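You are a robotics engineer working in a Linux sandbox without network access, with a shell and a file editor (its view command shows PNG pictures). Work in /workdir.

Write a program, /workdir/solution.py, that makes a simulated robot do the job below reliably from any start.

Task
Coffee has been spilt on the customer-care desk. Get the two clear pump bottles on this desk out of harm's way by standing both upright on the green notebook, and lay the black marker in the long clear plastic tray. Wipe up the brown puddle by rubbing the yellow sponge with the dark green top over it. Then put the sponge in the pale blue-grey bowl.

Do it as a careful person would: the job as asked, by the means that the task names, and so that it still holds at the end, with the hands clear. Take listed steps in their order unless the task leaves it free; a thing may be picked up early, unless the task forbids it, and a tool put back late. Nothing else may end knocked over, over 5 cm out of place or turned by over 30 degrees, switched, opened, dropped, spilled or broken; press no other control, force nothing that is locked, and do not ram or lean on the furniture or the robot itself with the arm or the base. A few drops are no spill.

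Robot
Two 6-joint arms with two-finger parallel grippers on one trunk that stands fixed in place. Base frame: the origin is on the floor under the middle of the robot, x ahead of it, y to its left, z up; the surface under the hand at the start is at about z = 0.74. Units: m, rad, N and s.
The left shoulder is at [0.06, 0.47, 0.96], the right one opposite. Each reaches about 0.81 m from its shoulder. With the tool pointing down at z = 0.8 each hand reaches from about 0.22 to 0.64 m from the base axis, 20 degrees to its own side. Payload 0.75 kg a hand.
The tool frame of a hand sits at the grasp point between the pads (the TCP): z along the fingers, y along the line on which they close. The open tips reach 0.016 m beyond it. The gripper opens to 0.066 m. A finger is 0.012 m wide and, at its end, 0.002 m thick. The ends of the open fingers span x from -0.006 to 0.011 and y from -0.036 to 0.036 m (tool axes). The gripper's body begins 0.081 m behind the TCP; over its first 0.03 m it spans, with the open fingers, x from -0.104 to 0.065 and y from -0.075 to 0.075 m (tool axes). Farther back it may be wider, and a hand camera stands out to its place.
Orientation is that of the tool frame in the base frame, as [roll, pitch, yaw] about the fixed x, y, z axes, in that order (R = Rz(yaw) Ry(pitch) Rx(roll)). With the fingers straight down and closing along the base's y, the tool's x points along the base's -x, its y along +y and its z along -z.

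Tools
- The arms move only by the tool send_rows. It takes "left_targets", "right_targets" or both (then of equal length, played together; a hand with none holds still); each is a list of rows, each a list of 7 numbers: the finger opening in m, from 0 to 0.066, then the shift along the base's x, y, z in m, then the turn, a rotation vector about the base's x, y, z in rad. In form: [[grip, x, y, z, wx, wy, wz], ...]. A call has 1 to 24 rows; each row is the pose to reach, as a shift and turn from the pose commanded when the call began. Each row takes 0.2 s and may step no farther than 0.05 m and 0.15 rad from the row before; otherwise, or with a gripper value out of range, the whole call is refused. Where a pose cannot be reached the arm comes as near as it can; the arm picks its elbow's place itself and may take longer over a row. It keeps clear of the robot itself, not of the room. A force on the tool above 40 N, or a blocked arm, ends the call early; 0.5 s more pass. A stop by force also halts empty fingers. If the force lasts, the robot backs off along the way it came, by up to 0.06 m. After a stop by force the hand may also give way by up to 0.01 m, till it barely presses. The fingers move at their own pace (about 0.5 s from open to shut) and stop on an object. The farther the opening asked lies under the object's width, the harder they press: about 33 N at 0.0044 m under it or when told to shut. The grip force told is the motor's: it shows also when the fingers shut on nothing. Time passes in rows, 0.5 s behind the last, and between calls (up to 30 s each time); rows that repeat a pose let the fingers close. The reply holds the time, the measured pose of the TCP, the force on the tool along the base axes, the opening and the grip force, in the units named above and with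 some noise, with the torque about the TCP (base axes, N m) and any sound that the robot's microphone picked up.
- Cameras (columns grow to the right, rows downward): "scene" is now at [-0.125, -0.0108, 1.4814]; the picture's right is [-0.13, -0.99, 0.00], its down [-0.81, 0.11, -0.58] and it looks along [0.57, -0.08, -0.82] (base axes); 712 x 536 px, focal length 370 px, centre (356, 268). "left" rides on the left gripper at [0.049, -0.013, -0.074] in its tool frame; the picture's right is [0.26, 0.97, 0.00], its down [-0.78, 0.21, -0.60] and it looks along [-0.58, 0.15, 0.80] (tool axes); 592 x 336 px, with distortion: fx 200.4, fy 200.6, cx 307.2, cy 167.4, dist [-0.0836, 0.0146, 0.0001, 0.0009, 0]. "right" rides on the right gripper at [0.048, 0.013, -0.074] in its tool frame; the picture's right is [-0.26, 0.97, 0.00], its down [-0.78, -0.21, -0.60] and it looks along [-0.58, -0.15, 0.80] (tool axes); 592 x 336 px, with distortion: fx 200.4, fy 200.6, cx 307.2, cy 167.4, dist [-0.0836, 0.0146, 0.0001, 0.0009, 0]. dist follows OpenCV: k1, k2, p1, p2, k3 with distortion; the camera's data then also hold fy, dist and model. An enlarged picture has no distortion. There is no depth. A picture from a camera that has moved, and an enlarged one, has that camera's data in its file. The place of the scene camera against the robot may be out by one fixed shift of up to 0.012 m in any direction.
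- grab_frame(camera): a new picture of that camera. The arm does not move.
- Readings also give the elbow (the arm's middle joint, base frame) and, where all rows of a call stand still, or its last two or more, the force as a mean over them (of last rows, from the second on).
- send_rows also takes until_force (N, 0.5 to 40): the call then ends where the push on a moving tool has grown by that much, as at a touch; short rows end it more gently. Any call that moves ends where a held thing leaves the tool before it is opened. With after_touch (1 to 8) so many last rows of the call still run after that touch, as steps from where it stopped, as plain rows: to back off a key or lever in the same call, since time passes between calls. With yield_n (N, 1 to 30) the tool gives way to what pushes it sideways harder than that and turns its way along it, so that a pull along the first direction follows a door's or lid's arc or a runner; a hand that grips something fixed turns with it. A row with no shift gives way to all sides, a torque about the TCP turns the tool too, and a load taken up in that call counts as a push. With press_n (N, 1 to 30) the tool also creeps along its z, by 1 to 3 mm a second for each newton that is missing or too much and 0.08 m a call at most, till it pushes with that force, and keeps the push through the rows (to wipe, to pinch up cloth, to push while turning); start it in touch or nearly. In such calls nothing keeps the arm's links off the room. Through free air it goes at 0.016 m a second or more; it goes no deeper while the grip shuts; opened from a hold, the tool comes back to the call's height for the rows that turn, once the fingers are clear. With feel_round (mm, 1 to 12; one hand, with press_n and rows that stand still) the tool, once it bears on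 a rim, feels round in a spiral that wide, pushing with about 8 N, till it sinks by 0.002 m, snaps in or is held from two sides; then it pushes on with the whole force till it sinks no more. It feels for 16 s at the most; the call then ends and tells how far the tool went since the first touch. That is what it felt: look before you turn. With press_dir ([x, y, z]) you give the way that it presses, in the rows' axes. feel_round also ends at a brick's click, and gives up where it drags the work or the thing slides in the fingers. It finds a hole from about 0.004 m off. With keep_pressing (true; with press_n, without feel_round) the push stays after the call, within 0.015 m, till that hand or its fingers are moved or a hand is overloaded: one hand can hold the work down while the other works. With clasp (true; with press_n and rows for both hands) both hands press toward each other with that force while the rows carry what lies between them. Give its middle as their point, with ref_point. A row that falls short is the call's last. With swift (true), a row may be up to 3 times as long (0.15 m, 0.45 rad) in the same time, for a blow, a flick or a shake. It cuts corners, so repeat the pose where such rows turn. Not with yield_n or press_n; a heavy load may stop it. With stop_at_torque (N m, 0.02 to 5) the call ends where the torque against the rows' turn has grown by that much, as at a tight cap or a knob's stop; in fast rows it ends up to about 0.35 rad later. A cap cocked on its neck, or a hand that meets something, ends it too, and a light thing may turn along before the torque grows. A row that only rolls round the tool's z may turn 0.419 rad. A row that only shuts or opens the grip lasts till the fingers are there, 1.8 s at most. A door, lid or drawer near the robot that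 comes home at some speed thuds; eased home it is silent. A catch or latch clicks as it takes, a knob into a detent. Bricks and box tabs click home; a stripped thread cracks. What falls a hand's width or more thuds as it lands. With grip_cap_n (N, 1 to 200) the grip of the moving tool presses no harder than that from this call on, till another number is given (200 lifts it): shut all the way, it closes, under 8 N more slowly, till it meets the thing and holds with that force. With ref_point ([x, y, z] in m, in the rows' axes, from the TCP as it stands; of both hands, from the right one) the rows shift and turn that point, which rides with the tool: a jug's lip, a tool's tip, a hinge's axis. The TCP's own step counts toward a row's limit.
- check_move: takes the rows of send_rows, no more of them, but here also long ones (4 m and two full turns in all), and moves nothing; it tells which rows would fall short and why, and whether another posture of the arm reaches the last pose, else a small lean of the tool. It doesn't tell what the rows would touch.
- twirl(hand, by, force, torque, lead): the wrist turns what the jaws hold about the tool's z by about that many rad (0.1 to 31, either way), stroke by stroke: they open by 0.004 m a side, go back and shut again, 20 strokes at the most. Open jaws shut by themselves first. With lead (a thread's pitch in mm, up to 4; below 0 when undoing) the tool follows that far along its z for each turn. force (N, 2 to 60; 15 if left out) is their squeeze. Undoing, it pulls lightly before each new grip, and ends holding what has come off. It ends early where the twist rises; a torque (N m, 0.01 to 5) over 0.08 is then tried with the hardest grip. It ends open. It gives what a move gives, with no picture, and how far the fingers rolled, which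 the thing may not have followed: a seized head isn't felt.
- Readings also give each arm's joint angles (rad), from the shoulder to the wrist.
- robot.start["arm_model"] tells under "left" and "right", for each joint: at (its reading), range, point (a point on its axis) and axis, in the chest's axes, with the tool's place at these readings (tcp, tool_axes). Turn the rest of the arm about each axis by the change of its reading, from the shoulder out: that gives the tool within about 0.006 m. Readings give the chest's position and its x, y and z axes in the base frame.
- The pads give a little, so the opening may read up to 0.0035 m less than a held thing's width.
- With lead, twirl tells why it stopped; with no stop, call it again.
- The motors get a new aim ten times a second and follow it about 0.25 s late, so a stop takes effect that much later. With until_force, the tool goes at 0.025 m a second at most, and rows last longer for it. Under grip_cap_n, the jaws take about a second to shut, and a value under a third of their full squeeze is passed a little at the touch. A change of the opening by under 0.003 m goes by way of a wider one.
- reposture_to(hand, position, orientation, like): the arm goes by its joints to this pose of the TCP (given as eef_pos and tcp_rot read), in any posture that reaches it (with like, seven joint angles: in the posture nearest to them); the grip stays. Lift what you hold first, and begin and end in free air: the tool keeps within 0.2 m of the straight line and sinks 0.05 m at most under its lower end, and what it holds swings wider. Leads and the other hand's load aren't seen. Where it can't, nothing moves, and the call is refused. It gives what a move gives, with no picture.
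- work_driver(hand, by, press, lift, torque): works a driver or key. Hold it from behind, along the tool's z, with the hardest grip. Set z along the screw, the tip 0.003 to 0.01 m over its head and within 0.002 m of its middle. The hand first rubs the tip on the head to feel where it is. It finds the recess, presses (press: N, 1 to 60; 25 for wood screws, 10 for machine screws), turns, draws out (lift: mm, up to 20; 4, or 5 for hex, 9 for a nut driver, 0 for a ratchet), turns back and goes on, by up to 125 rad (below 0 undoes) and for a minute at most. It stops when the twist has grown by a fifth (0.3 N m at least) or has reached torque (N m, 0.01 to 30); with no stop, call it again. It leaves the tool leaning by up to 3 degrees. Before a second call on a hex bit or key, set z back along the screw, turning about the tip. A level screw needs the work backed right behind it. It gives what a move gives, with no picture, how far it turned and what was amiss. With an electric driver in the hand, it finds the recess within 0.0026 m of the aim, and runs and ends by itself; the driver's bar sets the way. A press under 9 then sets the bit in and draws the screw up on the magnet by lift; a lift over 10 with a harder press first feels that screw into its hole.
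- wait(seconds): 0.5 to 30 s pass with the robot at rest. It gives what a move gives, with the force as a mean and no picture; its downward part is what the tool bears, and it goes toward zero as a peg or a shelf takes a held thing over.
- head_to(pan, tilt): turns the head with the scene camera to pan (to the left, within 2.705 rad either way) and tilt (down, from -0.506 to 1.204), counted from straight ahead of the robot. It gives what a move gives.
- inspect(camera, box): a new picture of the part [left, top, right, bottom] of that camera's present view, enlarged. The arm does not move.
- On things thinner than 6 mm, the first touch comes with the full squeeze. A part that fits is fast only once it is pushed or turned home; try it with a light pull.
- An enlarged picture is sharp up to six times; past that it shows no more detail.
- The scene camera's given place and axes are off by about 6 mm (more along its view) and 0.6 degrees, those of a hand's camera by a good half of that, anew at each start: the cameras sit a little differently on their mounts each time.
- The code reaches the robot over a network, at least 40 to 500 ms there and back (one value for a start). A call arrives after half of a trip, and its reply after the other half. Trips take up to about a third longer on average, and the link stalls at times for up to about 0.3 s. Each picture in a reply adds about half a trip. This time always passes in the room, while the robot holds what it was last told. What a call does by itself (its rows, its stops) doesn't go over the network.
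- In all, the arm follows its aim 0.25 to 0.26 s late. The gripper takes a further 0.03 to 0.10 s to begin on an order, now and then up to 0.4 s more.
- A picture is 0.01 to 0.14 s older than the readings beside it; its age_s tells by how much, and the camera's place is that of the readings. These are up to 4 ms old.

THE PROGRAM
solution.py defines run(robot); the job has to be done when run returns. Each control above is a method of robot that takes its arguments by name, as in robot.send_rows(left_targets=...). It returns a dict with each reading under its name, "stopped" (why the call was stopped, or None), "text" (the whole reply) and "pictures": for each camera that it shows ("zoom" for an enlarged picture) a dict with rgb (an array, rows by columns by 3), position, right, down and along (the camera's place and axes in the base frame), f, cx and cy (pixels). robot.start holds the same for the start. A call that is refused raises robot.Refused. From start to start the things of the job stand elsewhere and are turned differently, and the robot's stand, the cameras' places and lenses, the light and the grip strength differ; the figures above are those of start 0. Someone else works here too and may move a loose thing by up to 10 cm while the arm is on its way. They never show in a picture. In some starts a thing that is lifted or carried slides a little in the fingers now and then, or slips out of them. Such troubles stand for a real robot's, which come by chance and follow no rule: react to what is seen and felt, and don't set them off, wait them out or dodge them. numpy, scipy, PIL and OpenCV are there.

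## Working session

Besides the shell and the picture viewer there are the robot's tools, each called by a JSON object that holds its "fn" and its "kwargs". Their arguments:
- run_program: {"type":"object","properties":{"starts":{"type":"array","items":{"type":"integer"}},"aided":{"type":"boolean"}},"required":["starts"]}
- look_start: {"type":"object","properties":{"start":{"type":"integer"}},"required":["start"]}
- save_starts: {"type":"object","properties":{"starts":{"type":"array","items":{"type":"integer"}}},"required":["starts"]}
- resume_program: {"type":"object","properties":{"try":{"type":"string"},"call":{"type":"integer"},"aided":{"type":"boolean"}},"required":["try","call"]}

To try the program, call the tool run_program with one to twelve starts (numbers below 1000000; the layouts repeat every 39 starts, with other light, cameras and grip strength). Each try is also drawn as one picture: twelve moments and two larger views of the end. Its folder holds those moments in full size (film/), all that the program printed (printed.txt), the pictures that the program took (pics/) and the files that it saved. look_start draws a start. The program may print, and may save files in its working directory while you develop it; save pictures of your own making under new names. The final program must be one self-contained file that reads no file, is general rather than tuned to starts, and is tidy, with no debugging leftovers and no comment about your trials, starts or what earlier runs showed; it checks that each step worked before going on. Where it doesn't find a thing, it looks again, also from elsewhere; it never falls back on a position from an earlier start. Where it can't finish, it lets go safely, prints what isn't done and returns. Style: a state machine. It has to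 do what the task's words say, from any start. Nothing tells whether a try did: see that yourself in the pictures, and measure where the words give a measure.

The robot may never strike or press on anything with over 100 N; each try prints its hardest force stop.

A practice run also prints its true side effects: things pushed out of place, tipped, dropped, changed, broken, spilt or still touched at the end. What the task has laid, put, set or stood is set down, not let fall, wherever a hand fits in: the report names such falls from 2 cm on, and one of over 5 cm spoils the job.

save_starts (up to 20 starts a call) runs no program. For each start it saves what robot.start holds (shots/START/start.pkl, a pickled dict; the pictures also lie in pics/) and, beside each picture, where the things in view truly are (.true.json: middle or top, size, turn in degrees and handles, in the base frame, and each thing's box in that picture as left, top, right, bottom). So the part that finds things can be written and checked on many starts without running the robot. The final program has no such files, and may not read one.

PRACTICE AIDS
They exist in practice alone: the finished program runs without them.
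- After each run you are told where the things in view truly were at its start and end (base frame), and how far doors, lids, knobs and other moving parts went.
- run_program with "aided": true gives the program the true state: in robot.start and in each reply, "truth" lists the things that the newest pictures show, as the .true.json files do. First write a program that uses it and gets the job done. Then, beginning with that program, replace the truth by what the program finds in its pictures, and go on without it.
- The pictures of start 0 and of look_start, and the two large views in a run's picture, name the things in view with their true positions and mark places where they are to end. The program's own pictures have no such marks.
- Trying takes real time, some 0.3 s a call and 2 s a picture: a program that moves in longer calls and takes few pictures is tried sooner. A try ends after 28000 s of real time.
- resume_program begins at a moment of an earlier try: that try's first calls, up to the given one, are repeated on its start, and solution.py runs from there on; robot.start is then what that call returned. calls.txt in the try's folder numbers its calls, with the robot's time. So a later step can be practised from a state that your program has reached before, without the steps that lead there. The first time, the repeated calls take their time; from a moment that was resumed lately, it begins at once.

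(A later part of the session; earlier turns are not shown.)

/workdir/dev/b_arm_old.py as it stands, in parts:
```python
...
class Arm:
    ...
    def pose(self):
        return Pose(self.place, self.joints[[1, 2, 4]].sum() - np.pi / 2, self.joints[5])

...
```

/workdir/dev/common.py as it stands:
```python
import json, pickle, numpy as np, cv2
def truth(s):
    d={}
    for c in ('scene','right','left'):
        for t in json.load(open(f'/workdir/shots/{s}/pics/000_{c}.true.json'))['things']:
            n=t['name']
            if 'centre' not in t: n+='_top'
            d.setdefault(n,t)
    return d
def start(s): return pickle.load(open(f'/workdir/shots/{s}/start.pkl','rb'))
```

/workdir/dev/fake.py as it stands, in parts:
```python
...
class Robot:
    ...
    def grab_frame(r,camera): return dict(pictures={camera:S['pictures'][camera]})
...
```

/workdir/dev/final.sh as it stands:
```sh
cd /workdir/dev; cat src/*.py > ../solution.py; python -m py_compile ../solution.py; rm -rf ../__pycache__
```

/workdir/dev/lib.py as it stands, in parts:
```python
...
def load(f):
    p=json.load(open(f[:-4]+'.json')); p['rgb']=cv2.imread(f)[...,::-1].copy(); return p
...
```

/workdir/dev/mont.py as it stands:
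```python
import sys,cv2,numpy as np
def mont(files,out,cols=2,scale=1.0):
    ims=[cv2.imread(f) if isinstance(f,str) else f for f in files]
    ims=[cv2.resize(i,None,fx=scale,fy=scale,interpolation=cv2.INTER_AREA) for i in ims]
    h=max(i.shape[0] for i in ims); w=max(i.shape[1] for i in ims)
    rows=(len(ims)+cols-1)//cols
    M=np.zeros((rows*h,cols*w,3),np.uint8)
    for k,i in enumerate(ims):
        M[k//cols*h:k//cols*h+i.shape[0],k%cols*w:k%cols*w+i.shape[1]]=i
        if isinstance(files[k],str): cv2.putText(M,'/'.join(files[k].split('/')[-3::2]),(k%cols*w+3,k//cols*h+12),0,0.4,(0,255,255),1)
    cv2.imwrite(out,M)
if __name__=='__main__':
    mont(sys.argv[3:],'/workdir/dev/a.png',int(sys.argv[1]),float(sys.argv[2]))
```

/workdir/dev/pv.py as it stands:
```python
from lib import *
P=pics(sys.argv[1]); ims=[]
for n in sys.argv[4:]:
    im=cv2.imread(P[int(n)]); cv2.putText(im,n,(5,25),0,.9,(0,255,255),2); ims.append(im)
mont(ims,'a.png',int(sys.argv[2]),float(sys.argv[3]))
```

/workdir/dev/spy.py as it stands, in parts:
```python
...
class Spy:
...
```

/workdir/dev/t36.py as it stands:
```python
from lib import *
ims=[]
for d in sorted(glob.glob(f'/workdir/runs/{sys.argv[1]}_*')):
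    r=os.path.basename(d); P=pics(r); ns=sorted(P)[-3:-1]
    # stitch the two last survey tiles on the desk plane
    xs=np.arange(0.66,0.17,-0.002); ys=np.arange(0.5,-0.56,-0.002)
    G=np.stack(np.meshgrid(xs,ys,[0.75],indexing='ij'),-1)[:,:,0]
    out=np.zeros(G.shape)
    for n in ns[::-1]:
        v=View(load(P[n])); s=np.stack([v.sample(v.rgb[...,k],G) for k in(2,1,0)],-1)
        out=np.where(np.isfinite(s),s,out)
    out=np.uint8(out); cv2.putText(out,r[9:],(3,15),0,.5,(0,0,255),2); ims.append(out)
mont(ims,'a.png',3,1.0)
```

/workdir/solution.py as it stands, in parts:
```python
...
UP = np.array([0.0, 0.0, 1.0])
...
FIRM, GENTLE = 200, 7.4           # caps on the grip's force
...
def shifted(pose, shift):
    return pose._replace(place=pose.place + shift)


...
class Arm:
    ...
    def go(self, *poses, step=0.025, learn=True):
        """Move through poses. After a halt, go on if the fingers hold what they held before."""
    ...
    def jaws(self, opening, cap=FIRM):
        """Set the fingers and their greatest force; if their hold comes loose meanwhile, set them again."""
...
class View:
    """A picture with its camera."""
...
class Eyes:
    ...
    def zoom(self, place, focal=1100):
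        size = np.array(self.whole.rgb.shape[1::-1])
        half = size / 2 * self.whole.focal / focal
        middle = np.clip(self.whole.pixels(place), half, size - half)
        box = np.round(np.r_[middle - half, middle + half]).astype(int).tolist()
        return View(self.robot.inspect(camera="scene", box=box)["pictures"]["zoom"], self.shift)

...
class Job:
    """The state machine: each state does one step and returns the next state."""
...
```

View /workdir/runs/047_start1033/film.png

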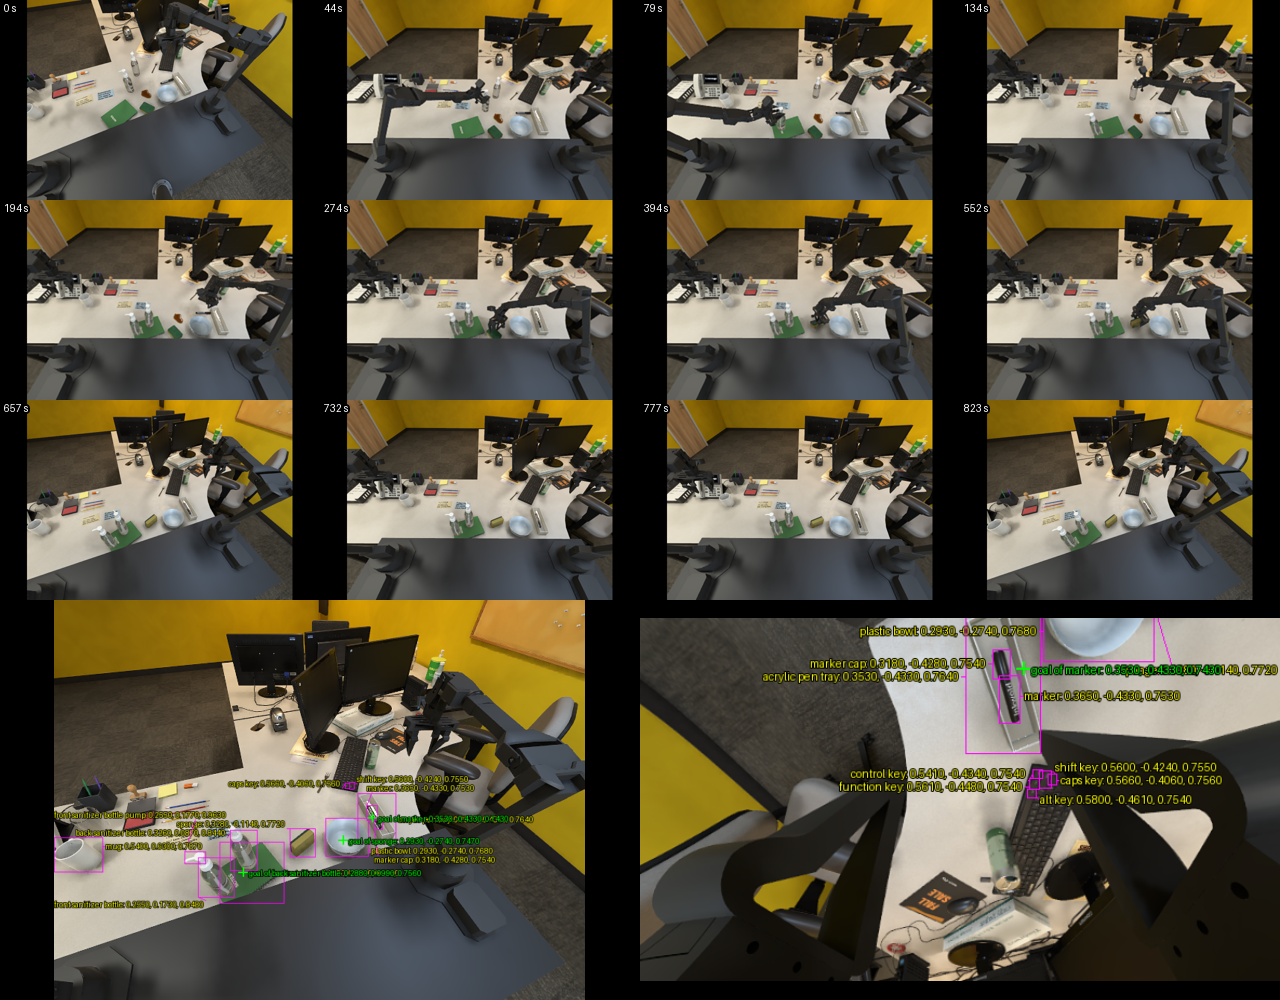

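```bash
cd /workdir/runs/047_start1033; ls; ls pics | tr '\n' ' ' | sed 's/[0-9]*_[a-z]*.json//g'; echo; sed -n 125,215p calls.txt | cut -c1-170; cat /workdir/dev/lib.py
```

```text
calls.txt
film
film.png
pics
printed.txt
solution.py
 000_left.png  000_right.png  000_scene.png  001_left.png  005_right.png  010_scene.png  011_zoom.png  012_zoom.png  015_zoom.png  016_zoom.png  020_left.png  022_left.png  025_left.png  028_left.png  031_left.png  032_zoom.png  036_left.png  037_zoom.png  038_zoom.png  041_left.png  043_left.png  046_left.png  048_left.png  051_left.png  053_left.png  056_left.png  058_left.png  059_zoom.png  072_zoom.png  073_zoom.png  076_zoom.png  077_zoom.png  081_right.png  083_right.png  085_right.png  088_right.png  091_right.png  092_zoom.png  093_zoom.png  096_right.png  098_right.png  100_right.png  103_right.png  105_right.png  107_right.png  110_right.png  112_right.png  114_right.png  117_right.png  118_zoom.png  130_zoom.png  131_zoom.png  134_zoom.png  135_zoom.png  136_right.png  138_right.png  141_right.png  142_zoom.png  150_zoom.png  154_zoom.png  170_zoom.png  171_zoom.png  174_zoom.png  175_right.png  177_right.png  179_right.png  180_zoom.png  184_right.png  201_zoom.png  204_zoom.png  205_zoom.png  220_zoom.png  224_zoom.png  225_zoom.png  244_right.png  257_right.png  270_right.png  283_right.png  296_right.png  309_right.png  322_right.png  335_right.png  338_zoom.png  339_zoom.png  342_scene.png  343_zoom.png  344_zoom.png  346_scene.png  347_zoom.png  348_zoom.png  350_left.png  353_right.png  360_scene.png  361_zoom.png  362_zoom.png  364_scene.png  365_zoom.png  366_zoom.png  368_scene.png  369_zoom.png  370_zoom.png  372_left.png  375_right.png  382_scene.png  383_zoom.png  384_zoom.png  386_scene.png  387_zoom.png  388_zoom.png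  390_scene.png  391_zoom.png  392_zoom.png  394_left.png  397_right.png  404_scene.png  405_zoom.png  406_zoom.png  408_scene.png  409_zoom.png  410_zoom.png  412_scene.png  413_zoom.png  414_zoom.png  416_left.png  419_right.png 
125 222.9 s send_rows
126 223.9 s send_rows
127 224.1 s inspect
128 226.9 s send_rows
129 228.7 s send_rows
130 231.2 s send_rows
131 233.1 s send_rows
132 234.8 s send_rows
133 236.8 s send_rows
134 238.5 s send_rows
135 240.3 s send_rows
136 241.6 s send_rows
137 243.4 s send_rows
138 244.5 s send_rows
139 247.3 s send_rows
140 250.8 s send_rows
141 251.1 s inspect
142 251.5 s inspect
143 260.5 s send_rows
144 260.8 s inspect
145 261.2 s grab_frame
146 264.2 s send_rows
147 264.4 s grab_frame
148 266.7 s send_rows
149 266.9 s grab_frame
150 267.4 s inspect
151 271.0 s send_rows
152 274.2 s send_rows
153 274.5 s grab_frame
154 280.2 s send_rows
155 281.2 s send_rows
156 283.9 s send_rows
157 286.2 s send_rows
158 287.4 s send_rows
159 292.5 s send_rows
160 294.9 s send_rows
161 296.8 s send_rows
162 298.8 s send_rows
163 300.5 s send_rows
164 306.1 s send_rows
165 311.6 s send_rows
166 315.0 s send_rows
167 317.1 s send_rows
168 317.4 s inspect
169 323.2 s send_rows
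170 325.8 s send_rows
171 326.0 s inspect
172 326.6 s inspect
173 332.4 s send_rows
174 335.1 s send_rows
175 337.5 s send_rows
176 339.4 s send_rows
177 341.4 s send_rows
178 343.5 s send_rows
179 345.7 s send_rows
180 347.4 s send_rows
181 353.0 s send_rows
182 358.6 s send_rows
183 362.3 s send_rows
184 364.5 s send_rows
185 364.7 s inspect
186 370.7 s send_rows
187 373.4 s send_rows
188 373.7 s inspect
189 374.3 s inspect
190 380.1 s send_rows
191 382.8 s send_rows
192 385.1 s send_rows
193 387.1 s send_rows
194 389.0 s send_rows
195 390.8 s send_rows
196 391.7 s reposture_to
197 393.7 s send_rows
198 395.6 s send_rows
199 397.8 s send_rows
200 399.9 s send_rows
201 401.7 s send_rows
202 403.0 s send_rows
203 408.6 s send_rows
204 414.2 s send_rows
205 418.9 s send_rows
206 419.2 s grab_frame
207 422.0 s send_rows
208 424.0 s send_rows
209 426.0 s send_rows
210 427.9 s send_rows
211 429.9 s send_rows
212 431.6 s send_rows
213 433.0 s send_rows
214 434.3 s send_rows
215 439.9 s send_rows
import glob,pickle,sys,time
for f in sorted(glob.glob('/workdir/dev/src/*.py')): exec(compile(open(f).read(),f,'exec'))
from common import truth,start
from mont import mont
np.set_printoptions(precision=3,suppress=True,linewidth=200)
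NAMES={'bottle':['front sanitizer bottle','back sanitizer bottle'],'notebook':['notebook'],'sponge':['sponge'],'marker':['marker'],'tray':['acrylic pen tray'],'bowl':['plastic bowl']}
def draw(im,v,th,s,col=(255,0,255)):
    p,o=outline(th.parts,(v.eye-s.place)@s.axes,60)
    for u in v.pixels(s.place+p@s.axes.T).T: cv2.circle(im,tuple(int(x) for x in np.round(u)),1,col,-1)
    cv2.putText(im,'%.2f'%s.score,tuple(int(x) for x in v.pixels(s.place)),0,.45,col,1)
import json,os
TH={t.name:t for t in THINGS}
def rundir(r): return sorted(glob.glob(f'/workdir/runs/{r}*'),key=len)[0]
def pics(r):
    """pictures in call order, keyed by call number"""
    d=rundir(r); F=sorted((f for f in glob.glob(d+'/pics/*.png') if not os.path.basename(f).startswith('000')),key=lambda f:int(os.path.basename(f).split('_')[0]))
    C=[int(l.split()[0]) for l in open(d+'/calls.txt') if 'inspect' in l or 'grab_frame' in l]
    assert len(F)==len(C),(len(F),len(C)); return dict(zip(C,F))
def load(f):
    p=json.load(open(f[:-4]+'.json')); p['rgb']=cv2.imread(f)[...,::-1].copy(); return p
def log(r):
    P=pics(r); L=pickle.load(open(rundir(r)+'/log.pkl','rb'))
    for l in L: l['n']=int(l['pic'].split(':')[0]) if ':' in l['pic'] else int(l['pic'].split('_')[0])-1; l['file']=P[l['n']]
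    return L
def view(l):
    v=View(load(l['file']))
    if 'eye' in l: v.eye=l['eye']
    else: v.eye=v.eye+l['shift']
    return v
```

```bash
cd /workdir/dev; python pv.py 047_start1033 3 0.7 142 149 153 168 171 172 188 189 206
```

```text
(no output)
```

View /workdir/dev/a.png

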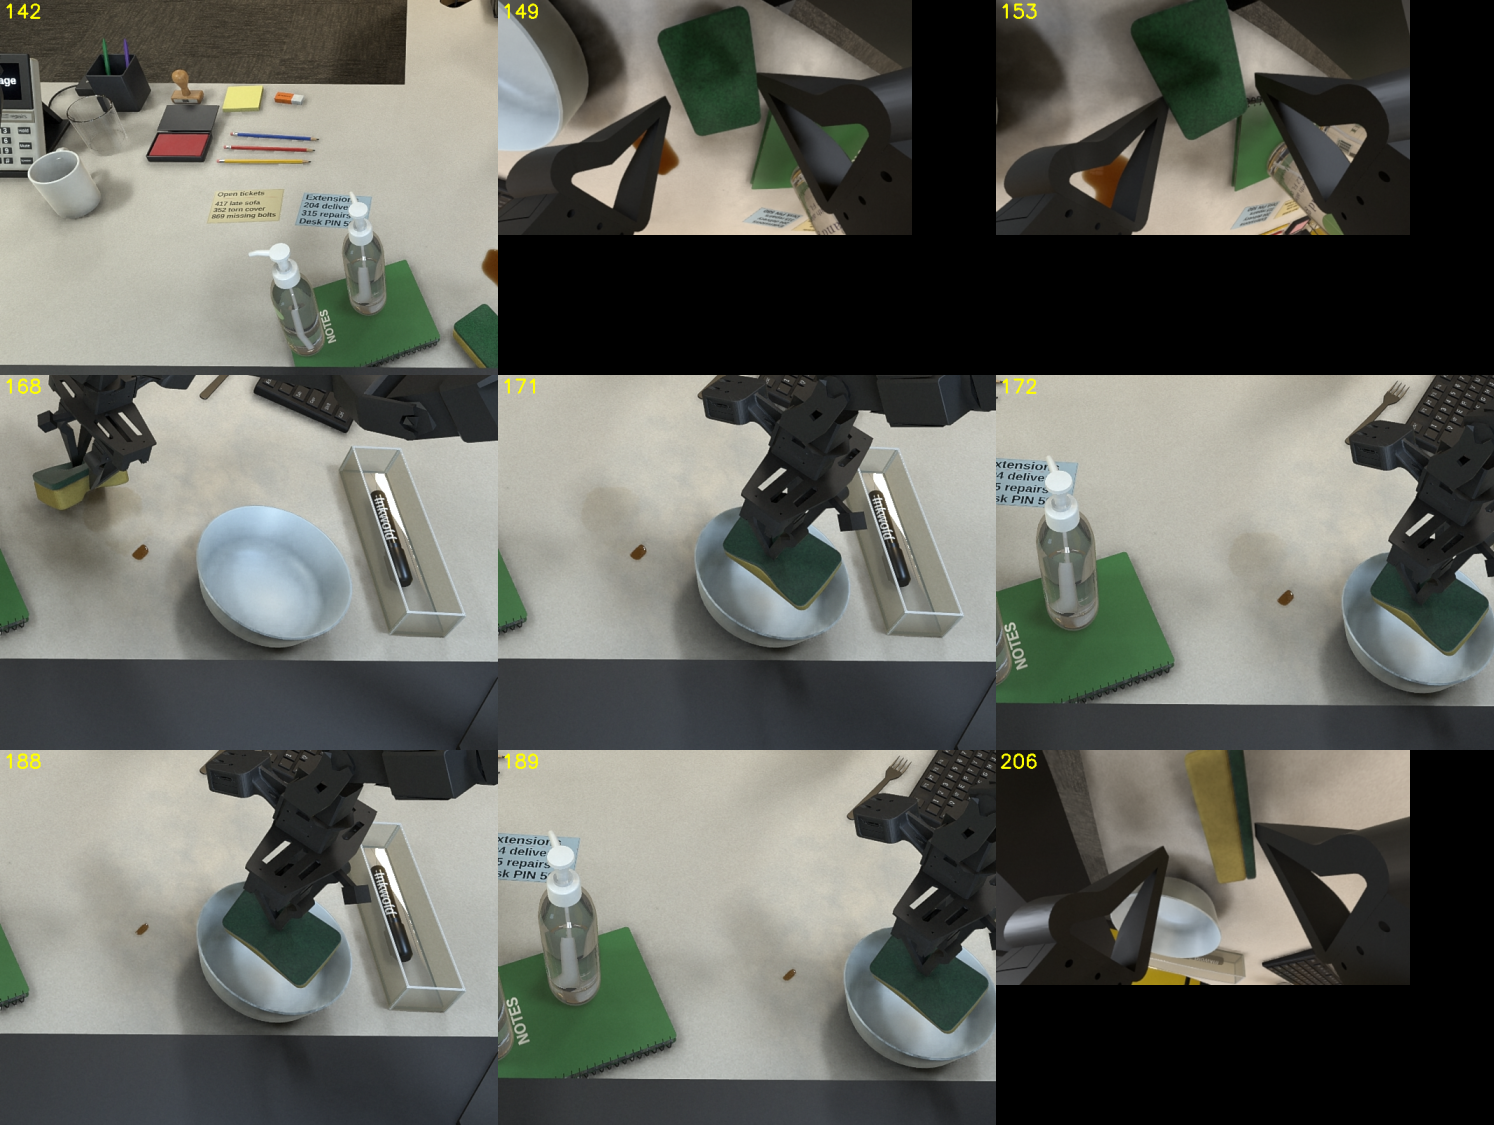

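```bash
cd /workdir/dev; cat build.sh; cat spy.py; cat sm.sh; cat ed.py; python t36.py 047
```

```text
cd /workdir/dev; cat src/*.py spy.py > ../solution.py; python -m py_compile ../solution.py; rm -rf ../__pycache__


# ---- development harness
import pickle, time, traceback
np.set_printoptions(precision=4,suppress=True,linewidth=200)
WALL=Counter(); CNT=Counter(); LOG=[]; OUT=open('out.txt','w',buffering=1); SPY=None
NAMES={'bottle':['front sanitizer bottle pump','back sanitizer bottle pump'],'notebook':['notebook'],'sponge':['sponge'],'marker':['marker'],'tray':['acrylic pen tray'],'bowl':['plastic bowl']}
def say(*a): print(SPY.n,*a,file=OUT)
class Spy:
    def __init__(s,r): s.r=r; s.start=r.start; s.Refused=r.Refused; s.T={}; s.n=0; s.last=r.start; s.note(r.start); s.state=''
    def note(s,x):
        for t in x.get('truth',[]):
            if 'centre' in t:
                o=s.T.get(t['name'])
                k=[k for k in('bottle','marker','sponge','notebook','bowl','tray') if t['name'].endswith(k)]
                if o and k and np.linalg.norm(np.subtract(o['centre'],t['centre']))>.008 and s.state not in dict(bottle='carry_bottle stand_bottle',marker='lay_marker',sponge='wipe stow_sponge shed_sponge fetch_sponge lift_sponge').get(k[0],'').split(): print(s.n,'MOVED',t['name'],o['centre'],t['centre'],t.get('tilt'),file=OUT)
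                s.T[t['name']]=t
        if 'left_eef_pos' in x: s.last=x
    def __getattr__(s,n):
        def f(**k):
            t=time.time(); x=getattr(s.r,n)(**k); s.n+=1; s.note(x); WALL[s.state,n]+=time.time()-t; CNT[s.state,n]+=1
            if n in('inspect','grab_frame'): s.pic='%03d:%s'%(s.n,list(x['pictures'])[0])
            if n=='send_rows':
                for l in x['text'].split('\n'):
                    if 'so far' not in l and any(w in l.lower() for w in('sound','heard','thud','short','stop')): say('TEXT',l[:200])
            return x
        return f
def trues(th): return [np.array(SPY.T[n]['handles'][0])-UP*.048 if th is PUMP else np.array(SPY.T[n]['centre']) for n in NAMES[th.name] if n in SPY.T]
def _note(view,thing,centre,reach,kind,F):
    tr=trues(thing)
    LOG.append(dict(pic=view.pic,eye=view.eye,thing=thing.name,centre=centre,reach=reach,kind=kind,T=dict(SPY.T),state=SPY.state,fits=[tuple(f) for f in F]))
    if SPY.state!='survey' and 'zoom' not in view.pic: say(' see',view.pic,thing.name,*_fits(thing,F))
def _fits(thing,F):
    tr=trues(thing)
    return ['%.2f'%f.score for f in F[:3]]+([F[0].place,'h%.0f'%np.degrees(F[0].heading),'tilt%.1f'%np.degrees(np.arccos(min(1,F[0].axes[2,2])))] if F else [])+([np.round(1000*min((F[0].place-t for t in tr),key=np.linalg.norm))] if F and tr else [])
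_search,_close,_vinit=search,close_up,View.__init__
def search(*a): F=_search(*a); _note(*a,'search',F); return F
def close_up(*a): f=_close(*a); _note(*a[:4],'close',[f] if f else []); return f
def _vi(s,*a): _vinit(s,*a); s.pic=SPY.pic
View.__init__=_vi
def _wrap(cls,name,fmt):
    g=getattr(cls,name)
    def f(s,*a,**k):
        r=g(s,*a,**k); say(*fmt(s,a,r)); return r
    f.__name__=name; setattr(cls,name,f)
_wrap(Arm,'go',lambda s,a,r:('  go',s.side[0],a[-1].place,'p%.0f s%.0f'%(np.degrees(a[-1].pitch),np.degrees(a[-1].swing)),'n%d'%len(a),'err',np.round((s.place-a[-1].place)*1000,1),'F',SPY.last[s.side+'_ft_force'],'gap',s.gap,s.squeeze))
_wrap(Eyes,'find',lambda s,a,r:(' find',a[0].name,r,*_fits(a[0],s.known.get(a[0].name,[]))))
_wrap(Arm,'jaws',lambda s,a,r:(' jaws',a[0],'gap',s.gap,s.squeeze))
_wrap(Arm,'lower',lambda s,a,r:(' lower',r,s.place))
_wrap(Eyes,'agree',lambda s,a,r:(' shift',s.shift))
_wrap(Eyes,'stains',lambda s,a,r:(LOG.append(dict(pic=SPY.pic,thing='stains',wet=a[0],shift=s.shift)) or ' stains',SPY.pic,len(r)))
_uns=unswept
def unswept(*a): r=_uns(*a); say(' unswept',len(r),len(a[2])); return r
_pud=puddle_in
def puddle_in(*a): r=_pud(*a); say(' puddle',a[0].pic,None if r is None else (len(r),r.mean(0))); return r
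_wrap(Eyes,'moved',lambda s,a,r:(' moved',a[0].name,r,*_fits(a[0],s.known[a[0].name])))
_wrap(Job,'watch_bottle',lambda s,a,r:(' sag %.4f'%s.sag,s.arm.gap))
_fo=Arm.follow
def _follow(s,path,learn):
    d=dict(thing='move',pic='0:x',n=SPY.n,side=s.side,start=s.inverse(s.pose),path=np.array(path),learn=learn,learnt=s.learnt.copy(),leads=s.leads(path[-1]),load=s.load,state=SPY.state,adrift=s.adrift); MOV.append(d)
    _fo(s,path,learn); d['end']=s.inverse(s.pose); d['q']=s.posture
Arm.follow=_follow; MOV=[]
def _state(name):
    g=getattr(Job,name)
    def f(s):
        SPY.state=name; say('STATE',name,'t=%.0f'%SPY.last['time'],'cpu %.0f'%time.process_time())
        try: return g(s)
        except Exception as e: say('SETBACK',repr(e)); raise
    f.__name__=name; setattr(Job,name,f)
for n in 'begin survey decide recover give_up finish fetch_bottle carry_bottle stand_bottle fetch_marker lay_marker fetch_sponge lift_sponge wipe stow_sponge shed_sponge'.split(): _state(n)
def run(robot):
    global SPY
    SPY=Spy(robot)
    try: Job(SPY).run()
    finally: pickle.dump(LOG,open('log.pkl','wb')); pickle.dump(MOV,open('mov.pkl','wb')); say('WALL',time.strftime('%H:%M:%S'),'cpu %.0f'%time.process_time(),*['%s/%s %d:%.0fs'%(k[0],k[1][:4],CNT[k],v) for k,v in WALL.items() if v>3])
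for r in /workdir/runs/$1_*; do echo -n "$(basename $r): "; grep -E 'STATE (wipe|recover|fetch)|stains|unswept|MOVED|SETBACK|thud|sag 0.0[1-9]' $r/out.txt | sed -E 's/ t=.*//; s/STATE //; s/[0-9]+:zoom //; s/fetch_//; s/ +/ /g; s/sanitizer //; s/^[0-9]+ (stains|unswept|bottle|marker|sponge|wipe|sag)/\1/' | tr '\n' ';'; echo; done
class Ed:
    def __init__(s,p): s.p='/workdir/dev/'+p; s.s=open(s.p).read()
    def rep(s,a,b):
        assert s.s.count(a)==1,(s.s.count(a),a)
        s.s=s.s.replace(a,b); open(s.p,'w').write(s.s)
    def between(s,a,b,new):
        assert s.s.count(a)==1,(s.s.count(a),a)
        i=s.s.index(a); j=s.s.index(b,i+len(a)) if b else len(s.s)
        s.s=s.s[:i]+new+s.s[j:]; open(s.p,'w').write(s.s)
```

View /workdir/dev/a.png

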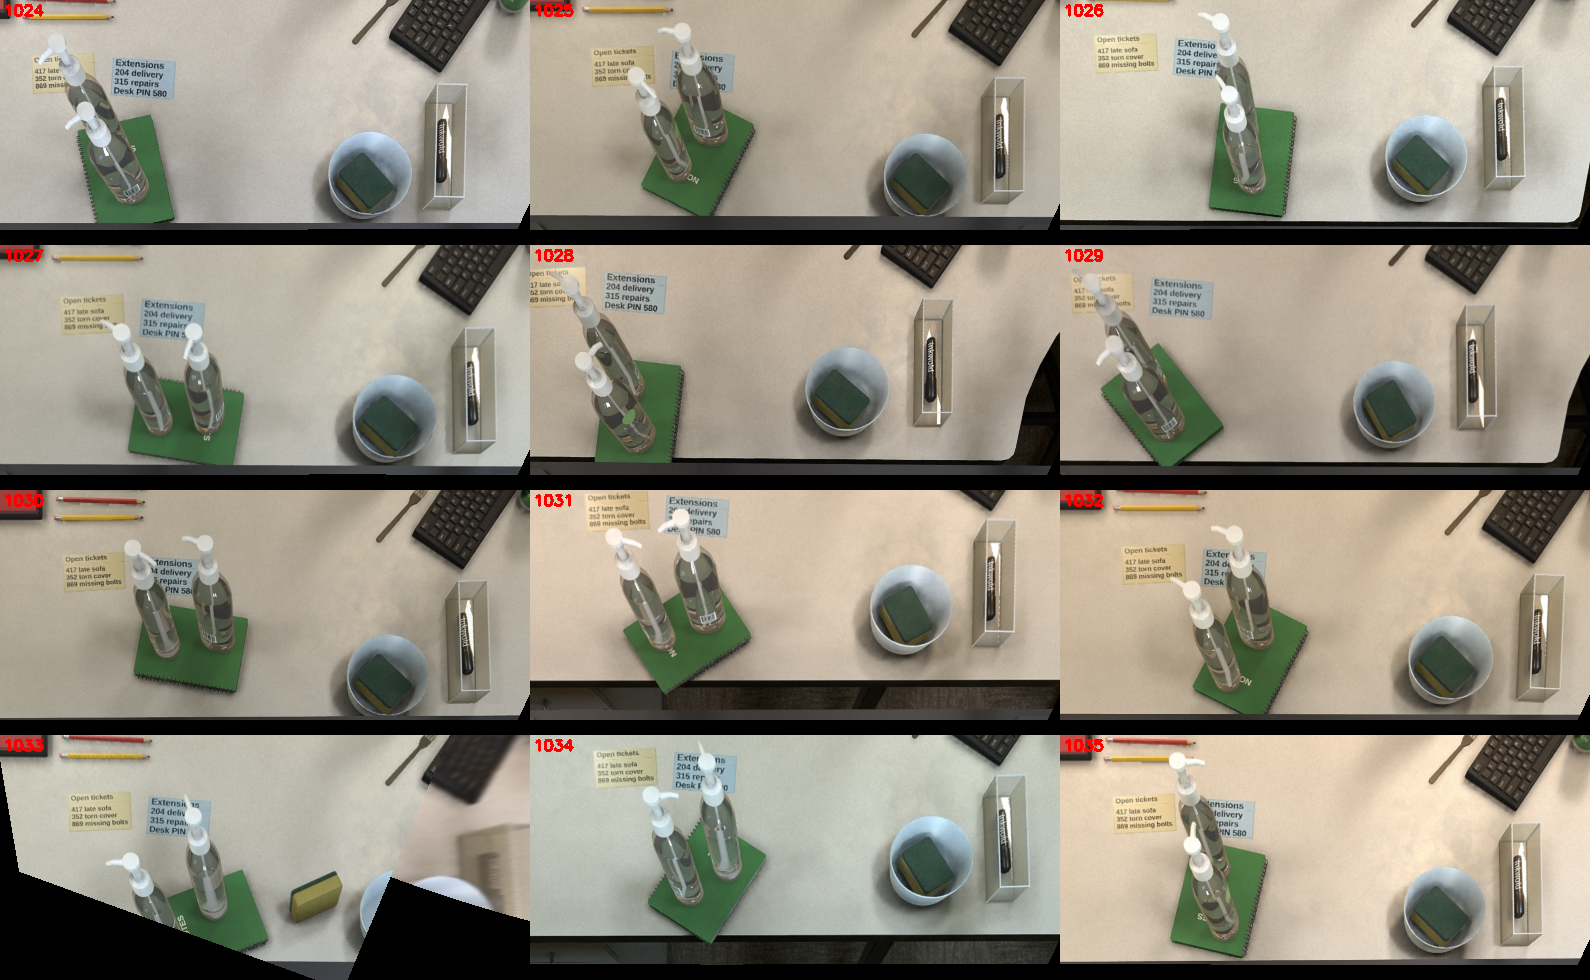

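```bash
cd /workdir/dev; cat > probe_g.py <<'EOF'


def run(robot):
    global SPY
    SPY=Spy(robot); r=SPY
    job=Job(r); arm=job.arm=job.arms[1]
    def show(tag):
        x=r.grab_frame(camera='right')
        v=View(r.grab_frame(camera='scene')['pictures']['scene']); job.eyes.whole=v
        job.eyes.zoom(arm.place,2200)
        print(tag,arm.place,np.degrees(arm.pose[1:]),'gap',arm.gap,arm.squeeze,SPY.T.get('sponge'))
    show('before')
    arm.jaws(0.0,GENTLE); show('shut')
    arm.go(shifted(arm.pose,UP*0.025),step=0.01); show('lift')
EOF
cat src/*.py spy.py probe_g.py > ../solution.py
```

```text
(no output)
```

{"fn": "resume_program", "kwargs": {"try": "047_start1033", "call": 154, "aided": true}}

```text
start 1033: the program ran to its end; ended at 291 s after 12 calls; force stops 0; side effects: sponge is still touched; sponge was laid on the spill, not wiped over it; picture: runs/048_start1033/film.png
truly, at the start (base frame, m): front sanitizer bottle middle [0.467, -0.032, 0.835], turned -144.0 degrees; notebook middle [0.288, 0.099, 0.746], turned 21.0 degrees; back sanitizer bottle middle [0.624, -0.134, 0.831], turned -23.0 degrees; marker middle [0.43, -0.333, 0.749], turned -180.0 degrees; acrylic pen tray top [0.353, -0.43, 0.743], turned -180.0 degrees; sponge middle [0.251, -0.094, 0.756]; plastic bowl middle [0.293, -0.274, 0.768], turned 32.0 degrees; mug middle [0.54, 0.63, 0.787], turned 20.0 degrees; coaching phone speaker key middle [0.591, 0.731, 0.78], slid to 0.0 (shut 0.0, open 0.002); coaching phone mute key middle [0.608, 0.731, 0.801], slid to 0.0 (shut 0.0, open 0.002); coaching phone hold key middle [0.626, 0.731, 0.823], slid to 0.0 (shut 0.0, open 0.002); coaching phone hash key middle [0.591, 0.765, 0.78], slid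 to 0.0 (shut 0.0, open 0.002); coaching phone nine key middle [0.603, 0.765, 0.795], slid to 0.0 (shut 0.0, open 0.002); coaching phone six key middle [0.615, 0.765, 0.809], slid to 0.0 (shut 0.0, open 0.002); coaching phone three key middle [0.626, 0.765, 0.823], slid to 0.0 (shut 0.0, open 0.002); coaching phone zero key middle [0.591, 0.786, 0.78], slid to 0.0 (shut 0.0, open 0.002)
truly, at the end (base frame, m): front sanitizer bottle middle [0.255, 0.173, 0.848], turned -137.0 degrees; notebook middle [0.288, 0.099, 0.746], turned 21.0 degrees; back sanitizer bottle middle [0.326, 0.087, 0.844], turned 15.0 degrees; marker middle [0.365, -0.433, 0.753], turned 85.0 degrees; acrylic pen tray top [0.353, -0.433, 0.743], turned 177.0 degrees; sponge middle [0.237, -0.087, 0.768]; plastic bowl middle [0.293, -0.274, 0.768], turned 32.0 degrees; back sanitizer bottle pump middle [0.33, 0.088, 0.955], slid to -0.0 (shut 0.0, open 0.013); front sanitizer bottle pump middle [0.255, 0.177, 0.963], slid to -0.0 (shut 0.0, open 0.013); marker cap middle [0.318, -0.428, 0.754], turned 85.0 degrees; extension card middle [0.51, 0.16, 0.74], turned -94.0 degrees; acrylic pen tray middle [0.353, -0.433, 0.764], turned 177.0 degrees; mug middle [0.54, 0.63, 0.787], turned 20.0 degrees; escape key middle [0.594, -0.352, 0.759], slid to 0.0 (shut 0.0, open 0.003); ticket card middle [0.52, 0.32, 0.74], turned -87.0 degrees; coaching phone hold key middle [0.626, 0.731, 0.823], slid to 0.0 (shut 0.0, open 0.002)
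truly, parts that move: coaching phone speaker key slides from 0 (shut) to 2 (open) mm: 0 at the start, 0 to 0 on the way, 0 at the end; coaching phone mute key slides from 0 (shut) to 2 (open) mm: 0 at the start, 0 to 0 on the way, 0 at the end; coaching phone hold key slides from 0 (shut) to 2 (open) mm: 0 at the start, 0 to 0 on the way, 0 at the end; coaching phone hash key slides from 0 (shut) to 2 (open) mm: 0 at the start, 0 to 0 on the way, 0 at the end; coaching phone nine key slides from 0 (shut) to 2 (open) mm: 0 at the start, 0 to 0 on the way, 0 at the end; coaching phone six key slides from 0 (shut) to 2 (open) mm: 0 at the start, 0 to 0 on the way, 0 at the end; coaching phone three key slides from 0 (shut) to 2 (open) mm: 0 at the start, 0 to 0 on the way, 0 at the end; coaching phone zero key slides from 0 (shut) to 2 (open) mm: 0 at the start, 0 to 0 on the way, 0 at the end
before [ 0.2447 -0.0691  0.7667] [ 89.427 -24.946   0.   ] gap 0.0659 0.0 {'name': 'sponge', 'centre': [0.241, -0.083, 0.76], 'corners': [[0.225, -0.136, 0.757], [0.297, -0.081, 0.754], [0.256, -0.031, 0.766], [0.187, -0.085, 0.768]], 'top_z': 0.784}
shut [ 0.2432 -0.0702  0.7646] [ 89.7135 -25.0663   0.    ] gap 0.0475 5.0 {'name': 'sponge', 'centre': [0.241, -0.084, 0.761], 'corners': [[0.225, -0.137, 0.758], [0.296, -0.083, 0.756], [0.254, -0.032, 0.766], [0.187, -0.084, 0.767]], 'top_z': 0.784}
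lift [ 0.242  -0.075   0.7792] [ 90.6876 -25.2266   0.    ] gap 0.0356 4.5 {'name': 'sponge', 'centre': [0.237, -0.087, 0.768], 'corners': [[0.222, -0.14, 0.774], [0.292, -0.087, 0.771], [0.252, -0.035, 0.763], [0.183, -0.087, 0.765]], 'top_z': 0.798}
```

```bash
cd /workdir/dev; sh final.sh; ls ../runs/048_start1033/pics | grep png | tail -14; python - <<'EOF'
from lib import *
F=sorted(glob.glob('/workdir/runs/048_start1033/pics/*.png'))
F=[f for f in F if 'scene' not in f][-6:]
mont([cv2.imread(f) for f in F[0::2]+F[1::2]],'a.png',3,0.75)
EOF
```

```text
187_right.png
188_scene.png
189_zoom.png
191_right.png
192_scene.png
193_zoom.png
196_right.png
197_scene.png
198_zoom.png
```

View /workdir/dev/a.png

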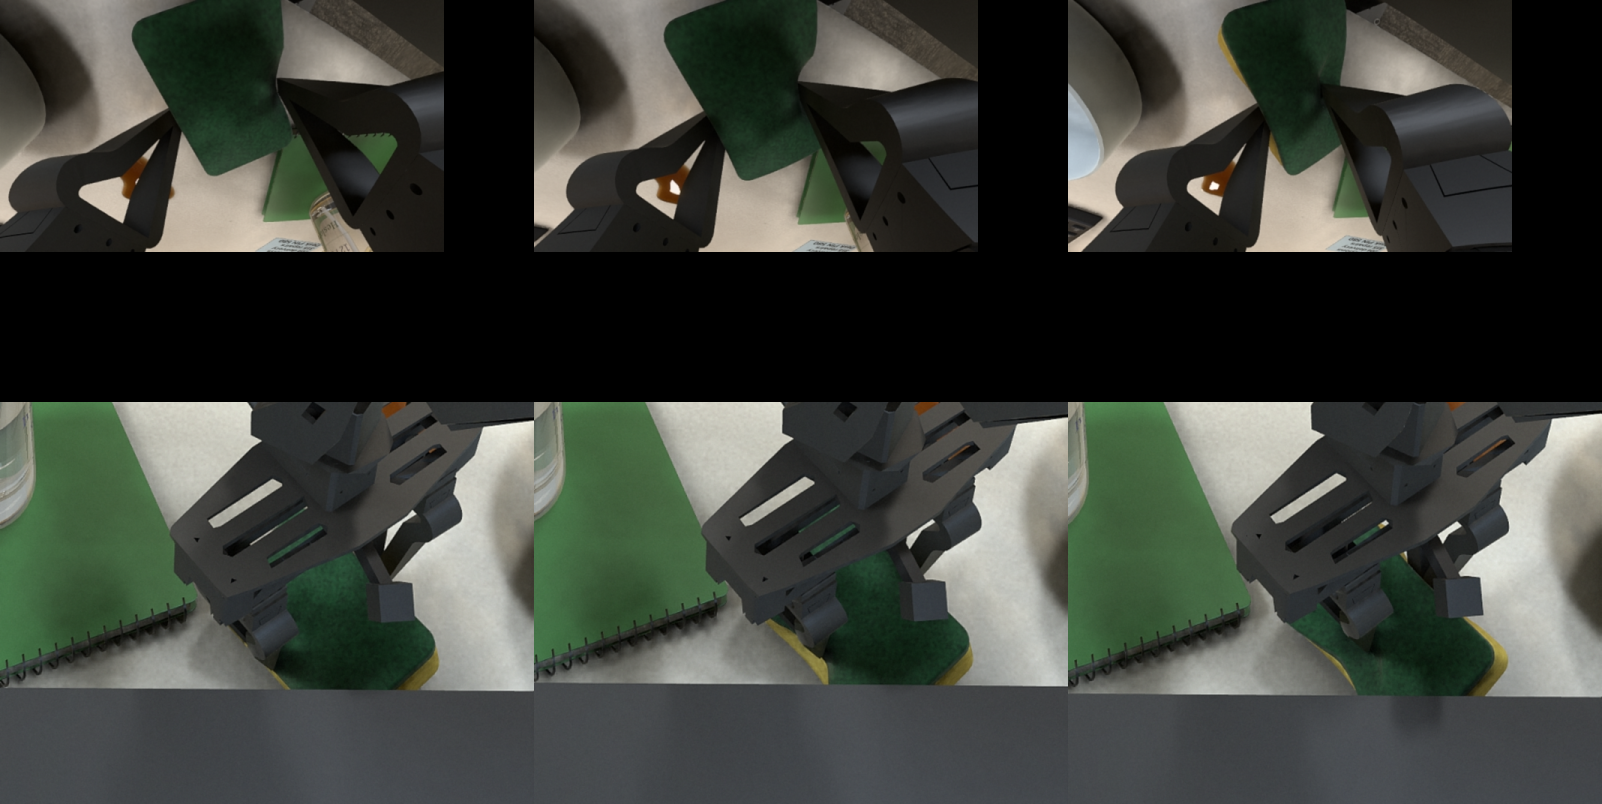

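```bash
cd /workdir/runs; for r in 03[5-9]_* 040_* 04[2-5]_*; do [ -f $r/out.txt ] && { echo -n "$r: "; awk '/STATE fetch_sponge/{f=1} /STATE shed/{f=0} f&&/jaws/{g=1} f&&g&&/gap/{printf "%.0f/%.1f ", $(NF-1)*1000,$NF}' $r/out.txt | cut -c1-150; echo; }; done 2>/dev/null | grep -v '^$' | tail -42
```

```text
035_start100: 47/4.8 47/5.2 47/5.3 47/4.9 47/5.4 47/5.5 47/5.9 47/5.2 47/5.2 47/4.5 47/4.7 47/4.6 47/5.0 47/4.6 47/5.4 48/5.2 48/6.3 48/5.5 
035_start101: 48/5.3 48/4.5 48/5.1 48/4.6 48/5.1 48/5.4 48/5.3 48/5.6 48/5.5 48/4.5 48/5.1 48/5.1 48/5.2 48/4.7 48/5.0 48/5.7 48/5.6 
035_start102: 46/5.0 46/4.8 46/4.3 46/4.8 46/4.7 46/4.5 46/4.4 46/5.2 46/4.9 46/5.0 46/4.1 46/4.6 46/4.3 46/5.0 46/5.1 46/5.3 47/5.7 47/5.9 46/5.8 
035_start103: 48/5.4 47/4.8 48/5.0 48/5.1 47/4.9 48/5.2 48/5.7 48/5.3 48/5.1 47/5.1 47/4.8 47/5.4 47/5.0 48/5.3 48/4.9 48/5.6 48/6.2 48/5.2 
035_start104: 48/5.3 48/5.3 48/5.5 48/5.6 48/5.2 48/5.2 48/5.2 48/5.7 48/4.8 48/5.5 48/5.1 48/5.2 48/5.0 48/5.3 48/5.3 
035_start105: 47/4.6 47/4.1 47/4.3 47/4.5 47/4.3 47/4.1 46/4.6 46/5.0 48/5.2 47/4.6 47/5.3 47/5.1 47/4.7 47/4.8 47/4.8 47/5.0 47/4.5 47/4.7 48/5.1 48/5.1 
035_start106: 44/6.4 47/5.6 47/5.5 47/5.9 47/5.8 47/5.8 66/0.2 66/0.1 66/0.0 66/0.0 66/0.0 66/0.0 47/4.7 47/6.2 47/5.9 47/6.7 47/6.5 66/0.1 66/0.1 66/0.1 66/0.1 66/
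035_start107: 46/6.2 44/5.6 46/5.0 46/5.3 46/5.3 46/4.9 46/4.6 46/5.1 47/5.7 47/5.6 47/4.9 47/4.7 47/5.2 47/5.3 47/5.2 47/4.9 47/5.0 47/5.0 47/5.1 47/5.6 
035_start108: 47/5.0 47/5.0 47/5.0 47/4.9 47/4.8 47/5.7 47/4.8 47/5.1 47/5.5 47/5.0 47/4.8 47/4.6 47/4.6 47/4.8 47/5.0 47/5.3 47/6.1 
035_start109: 47/5.0 47/4.6 47/4.7 47/5.2 47/4.8 47/5.1 47/6.3 47/5.1 47/5.2 47/4.8 47/4.8 47/4.8 47/5.1 47/5.2 47/4.8 47/5.0 47/5.5 
035_start110: 47/4.7 47/4.9 47/5.0 47/4.8 47/4.6 47/5.4 47/4.4 47/5.1 47/4.7 47/4.1 47/4.7 47/4.8 47/4.6 47/5.0 47/5.0 47/5.6 47/4.8 
035_start111: 47/4.9 47/5.0 47/5.5 47/4.6 47/5.5 47/5.6 47/6.9 47/6.2 47/5.7 47/5.0 47/4.9 47/5.4 47/4.9 47/5.8 47/5.3 47/6.0 47/6.0 47/6.3 
038_start106: 
039_start103: 49/4.9 44/6.0 43/5.6 43/6.4 43/5.6 43/6.1 43/6.3 43/6.1 43/5.8 43/6.0 43/6.2 43/6.3 43/6.1 43/5.8 44/6.7 44/6.7 
039_start106: 48/5.4 44/6.3 44/6.0 44/6.0 44/6.5 44/6.8 45/6.6 44/6.4 44/6.1 44/5.9 44/6.4 44/5.7 44/6.0 44/6.2 44/6.4 44/6.4 45/6.5 45/6.8 
039_start112: 49/4.2 48/5.3 48/4.6 48/4.9 48/4.4 48/4.7 48/4.5 48/5.1 48/4.7 48/4.8 48/4.6 48/3.7 48/4.8 48/4.0 48/4.7 48/5.1 48/5.0 
039_start113: 48/5.0 44/6.0 44/6.4 44/5.7 44/5.9 44/6.3 44/6.5 44/6.0 44/5.7 44/6.5 44/5.6 44/5.7 44/6.1 44/6.2 44/6.1 44/6.4 44/6.1 44/6.5 
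039_start114: 49/4.8 44/5.4 44/5.9 44/5.8 44/5.7 44/5.7 44/6.2 44/5.7 44/5.9 44/6.0 44/6.0 44/5.8 44/6.0 44/6.0 44/6.3 44/6.2 44/6.5 
039_start115: 49/4.6 46/4.5 46/5.1 46/4.1 46/3.8 46/5.2 46/4.7 46/5.2 46/5.2 46/4.6 46/4.2 46/4.2 46/4.5 46/4.2 46/5.3 46/5.4 47/5.6 46/5.5 
039_start116: 48/4.6 51/4.3 42/5.5 42/5.7 42/6.1 42/6.4 42/6.9 42/6.0 42/6.2 42/6.0 41/5.4 41/6.2 41/5.5 41/6.0 42/6.5 42/7.2 42/7.6 
039_start117: 50/4.6 50/4.7 50/4.5 50/4.5 50/4.6 50/4.6 50/5.1 50/4.9 50/4.8 50/5.1 50/4.0 50/4.7 50/4.4 50/4.9 50/4.4 50/4.5 50/4.9 50/5.4 50/4.3 
039_start118: 47/5.2 47/4.3 47/4.2 47/5.0 47/4.5 47/4.8 47/4.8 47/5.2 47/4.5 47/4.9 47/4.5 47/4.9 47/4.6 47/4.5 47/4.8 47/4.6 47/4.8 
039_start119: 49/4.3 48/4.2 41/5.8 41/6.2 41/6.0 41/6.6 41/6.4 41/6.2 41/6.2 40/5.7 40/5.6 40/6.0 40/6.2 40/6.4 41/6.6 41/6.7 41/7.5 
040_start106: 49/5.1 44/5.7 44/5.5 44/6.0 44/5.5 44/6.3 44/6.8 44/6.2 44/5.6 44/5.8 44/6.2 44/6.4 44/6.2 44/6.4 44/6.2 44/6.0 44/7.8 45/7.7 44/6.8 
040_start120: 48/5.0 48/5.2 48/4.6 48/4.6 48/4.5 48/4.8 48/5.1 48/5.8 48/4.4 48/4.9 48/4.2 48/4.3 48/4.6 48/4.4 48/5.3 48/5.1 48/5.2 48/5.2 
040_start121: 47/5.0 40/5.7 40/6.1 40/5.5 40/5.5 40/6.3 40/6.5 40/6.3 40/5.7 40/5.5 40/5.7 40/6.2 40/6.4 40/6.7 41/6.5 41/7.4 41/6.9 
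040_start122: 50/4.7 49/3.9 49/4.6 49/4.6 49/4.5 49/4.6 49/5.2 49/4.6 49/5.1 49/4.6 49/4.6 49/4.8 49/4.4 49/4.3 49/5.6 49/5.9 49/5.7 
040_start123: 49/4.8 49/4.4 51/4.3 49/4.7 49/4.3 49/4.7 49/5.2 49/4.8 49/5.2 49/4.3 49/4.5 49/5.0 49/4.5 49/4.8 49/5.4 49/5.9 49/5.5 49/5.5 
040_start124: 50/5.0 48/4.9 48/4.9 48/4.9 48/4.7 48/4.0 48/4.5 48/4.8 48/4.3 48/4.2 48/4.2 48/4.4 48/4.9 48/5.5 48/5.0 48/5.3 48/4.2 48/4.3 48/4.1 48/4.4 48/4.6 48/
040_start125: 50/4.4 48/4.4 48/5.1 48/4.1 48/4.6 48/5.2 48/5.7 48/6.0 48/5.6 48/5.1 48/5.5 48/5.0 48/4.9 48/4.7 48/4.5 48/5.0 48/5.3 48/5.3 
040_start126: 50/5.1 49/4.8 49/4.5 49/4.6 50/4.4 50/4.7 50/4.8 50/5.0 50/4.7 50/5.2 50/4.8 50/4.7 50/5.0 50/4.1 50/5.3 50/4.9 50/5.1 
040_start127: 50/5.1 50/4.6 50/4.1 50/4.1 50/4.1 50/5.1 50/4.7 50/4.7 50/4.8 50/4.7 50/5.0 50/4.6 50/4.8 50/4.2 50/4.7 50/5.2 50/5.8 50/4.9 50/4.5 
040_start128: 50/4.1 49/4.3 49/4.9 49/4.6 49/4.7 49/5.2 49/4.9 49/5.1 49/4.7 49/4.5 49/4.0 49/4.7 49/4.2 49/4.0 49/4.5 49/5.1 50/6.0 49/5.5 
040_start129: 49/4.6 48/4.6 48/4.7 48/4.0 48/4.6 48/4.7 48/5.3 48/4.6 48/4.9 48/4.6 48/4.4 48/4.5 48/4.7 48/4.6 48/4.6 48/5.2 48/6.1 48/5.3 
040_start130: 51/4.5 50/4.5 50/4.6 49/4.4 49/4.9 49/5.1 49/5.3 49/5.0 49/5.6 49/4.8 49/4.5 49/4.6 49/4.4 49/4.8 49/4.8 49/5.6 50/6.6 49/5.8 49/4.9 
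045_start1002: 47/5.3 41/5.1 37/5.7 37/6.0 37/6.3 37/6.9 37/6.3 37/6.2 37/6.0 37/6.9 37/6.1 37/6.0 37/6.2 37/7.2 37/7.8 38/8.2 38/8.1 
```

```bash
cd /workdir/dev; cat common.py | head -30; python - <<'EOF'
from lib import *
for side in ('left','right'):
    M=[];P=[]
    for d in sorted(glob.glob('/workdir/shots/*')):
        s=pickle.load(open(d+'/start.pkl','rb')); v=View(s['pictures'][side]); R=Rotation.from_euler('xyz',s[side+'_tcp_rot']).as_matrix()
        M.append(R.T@v.axes); P.append((v.eye-s[side+'_eef_pos'])@R)
    m=Rotation.from_matrix(M).mean()
    print(side,len(M),np.mean(P,0),np.std(P,0),np.degrees((Rotation.from_matrix(M)*m.inv()).as_rotvec()).std(0))
    pickle.dump((m.as_matrix(),np.mean(P,0)),open(f'mount_{side}.pkl','wb'))
EOF
```

```text
import json, pickle, numpy as np, cv2
def truth(s):
    d={}
    for c in ('scene','right','left'):
        for t in json.load(open(f'/workdir/shots/{s}/pics/000_{c}.true.json'))['things']:
            n=t['name']
            if 'centre' not in t: n+='_top'
            d.setdefault(n,t)
    return d
def start(s): return pickle.load(open(f'/workdir/shots/{s}/start.pkl','rb'))
left 39 [ 0.049 -0.013 -0.075] [0.001 0.001 0.   ] [0.061 0.054 0.056]
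right 39 [ 0.048  0.013 -0.073] [0.001 0.001 0.   ] [0.072 0.064 0.058]
```

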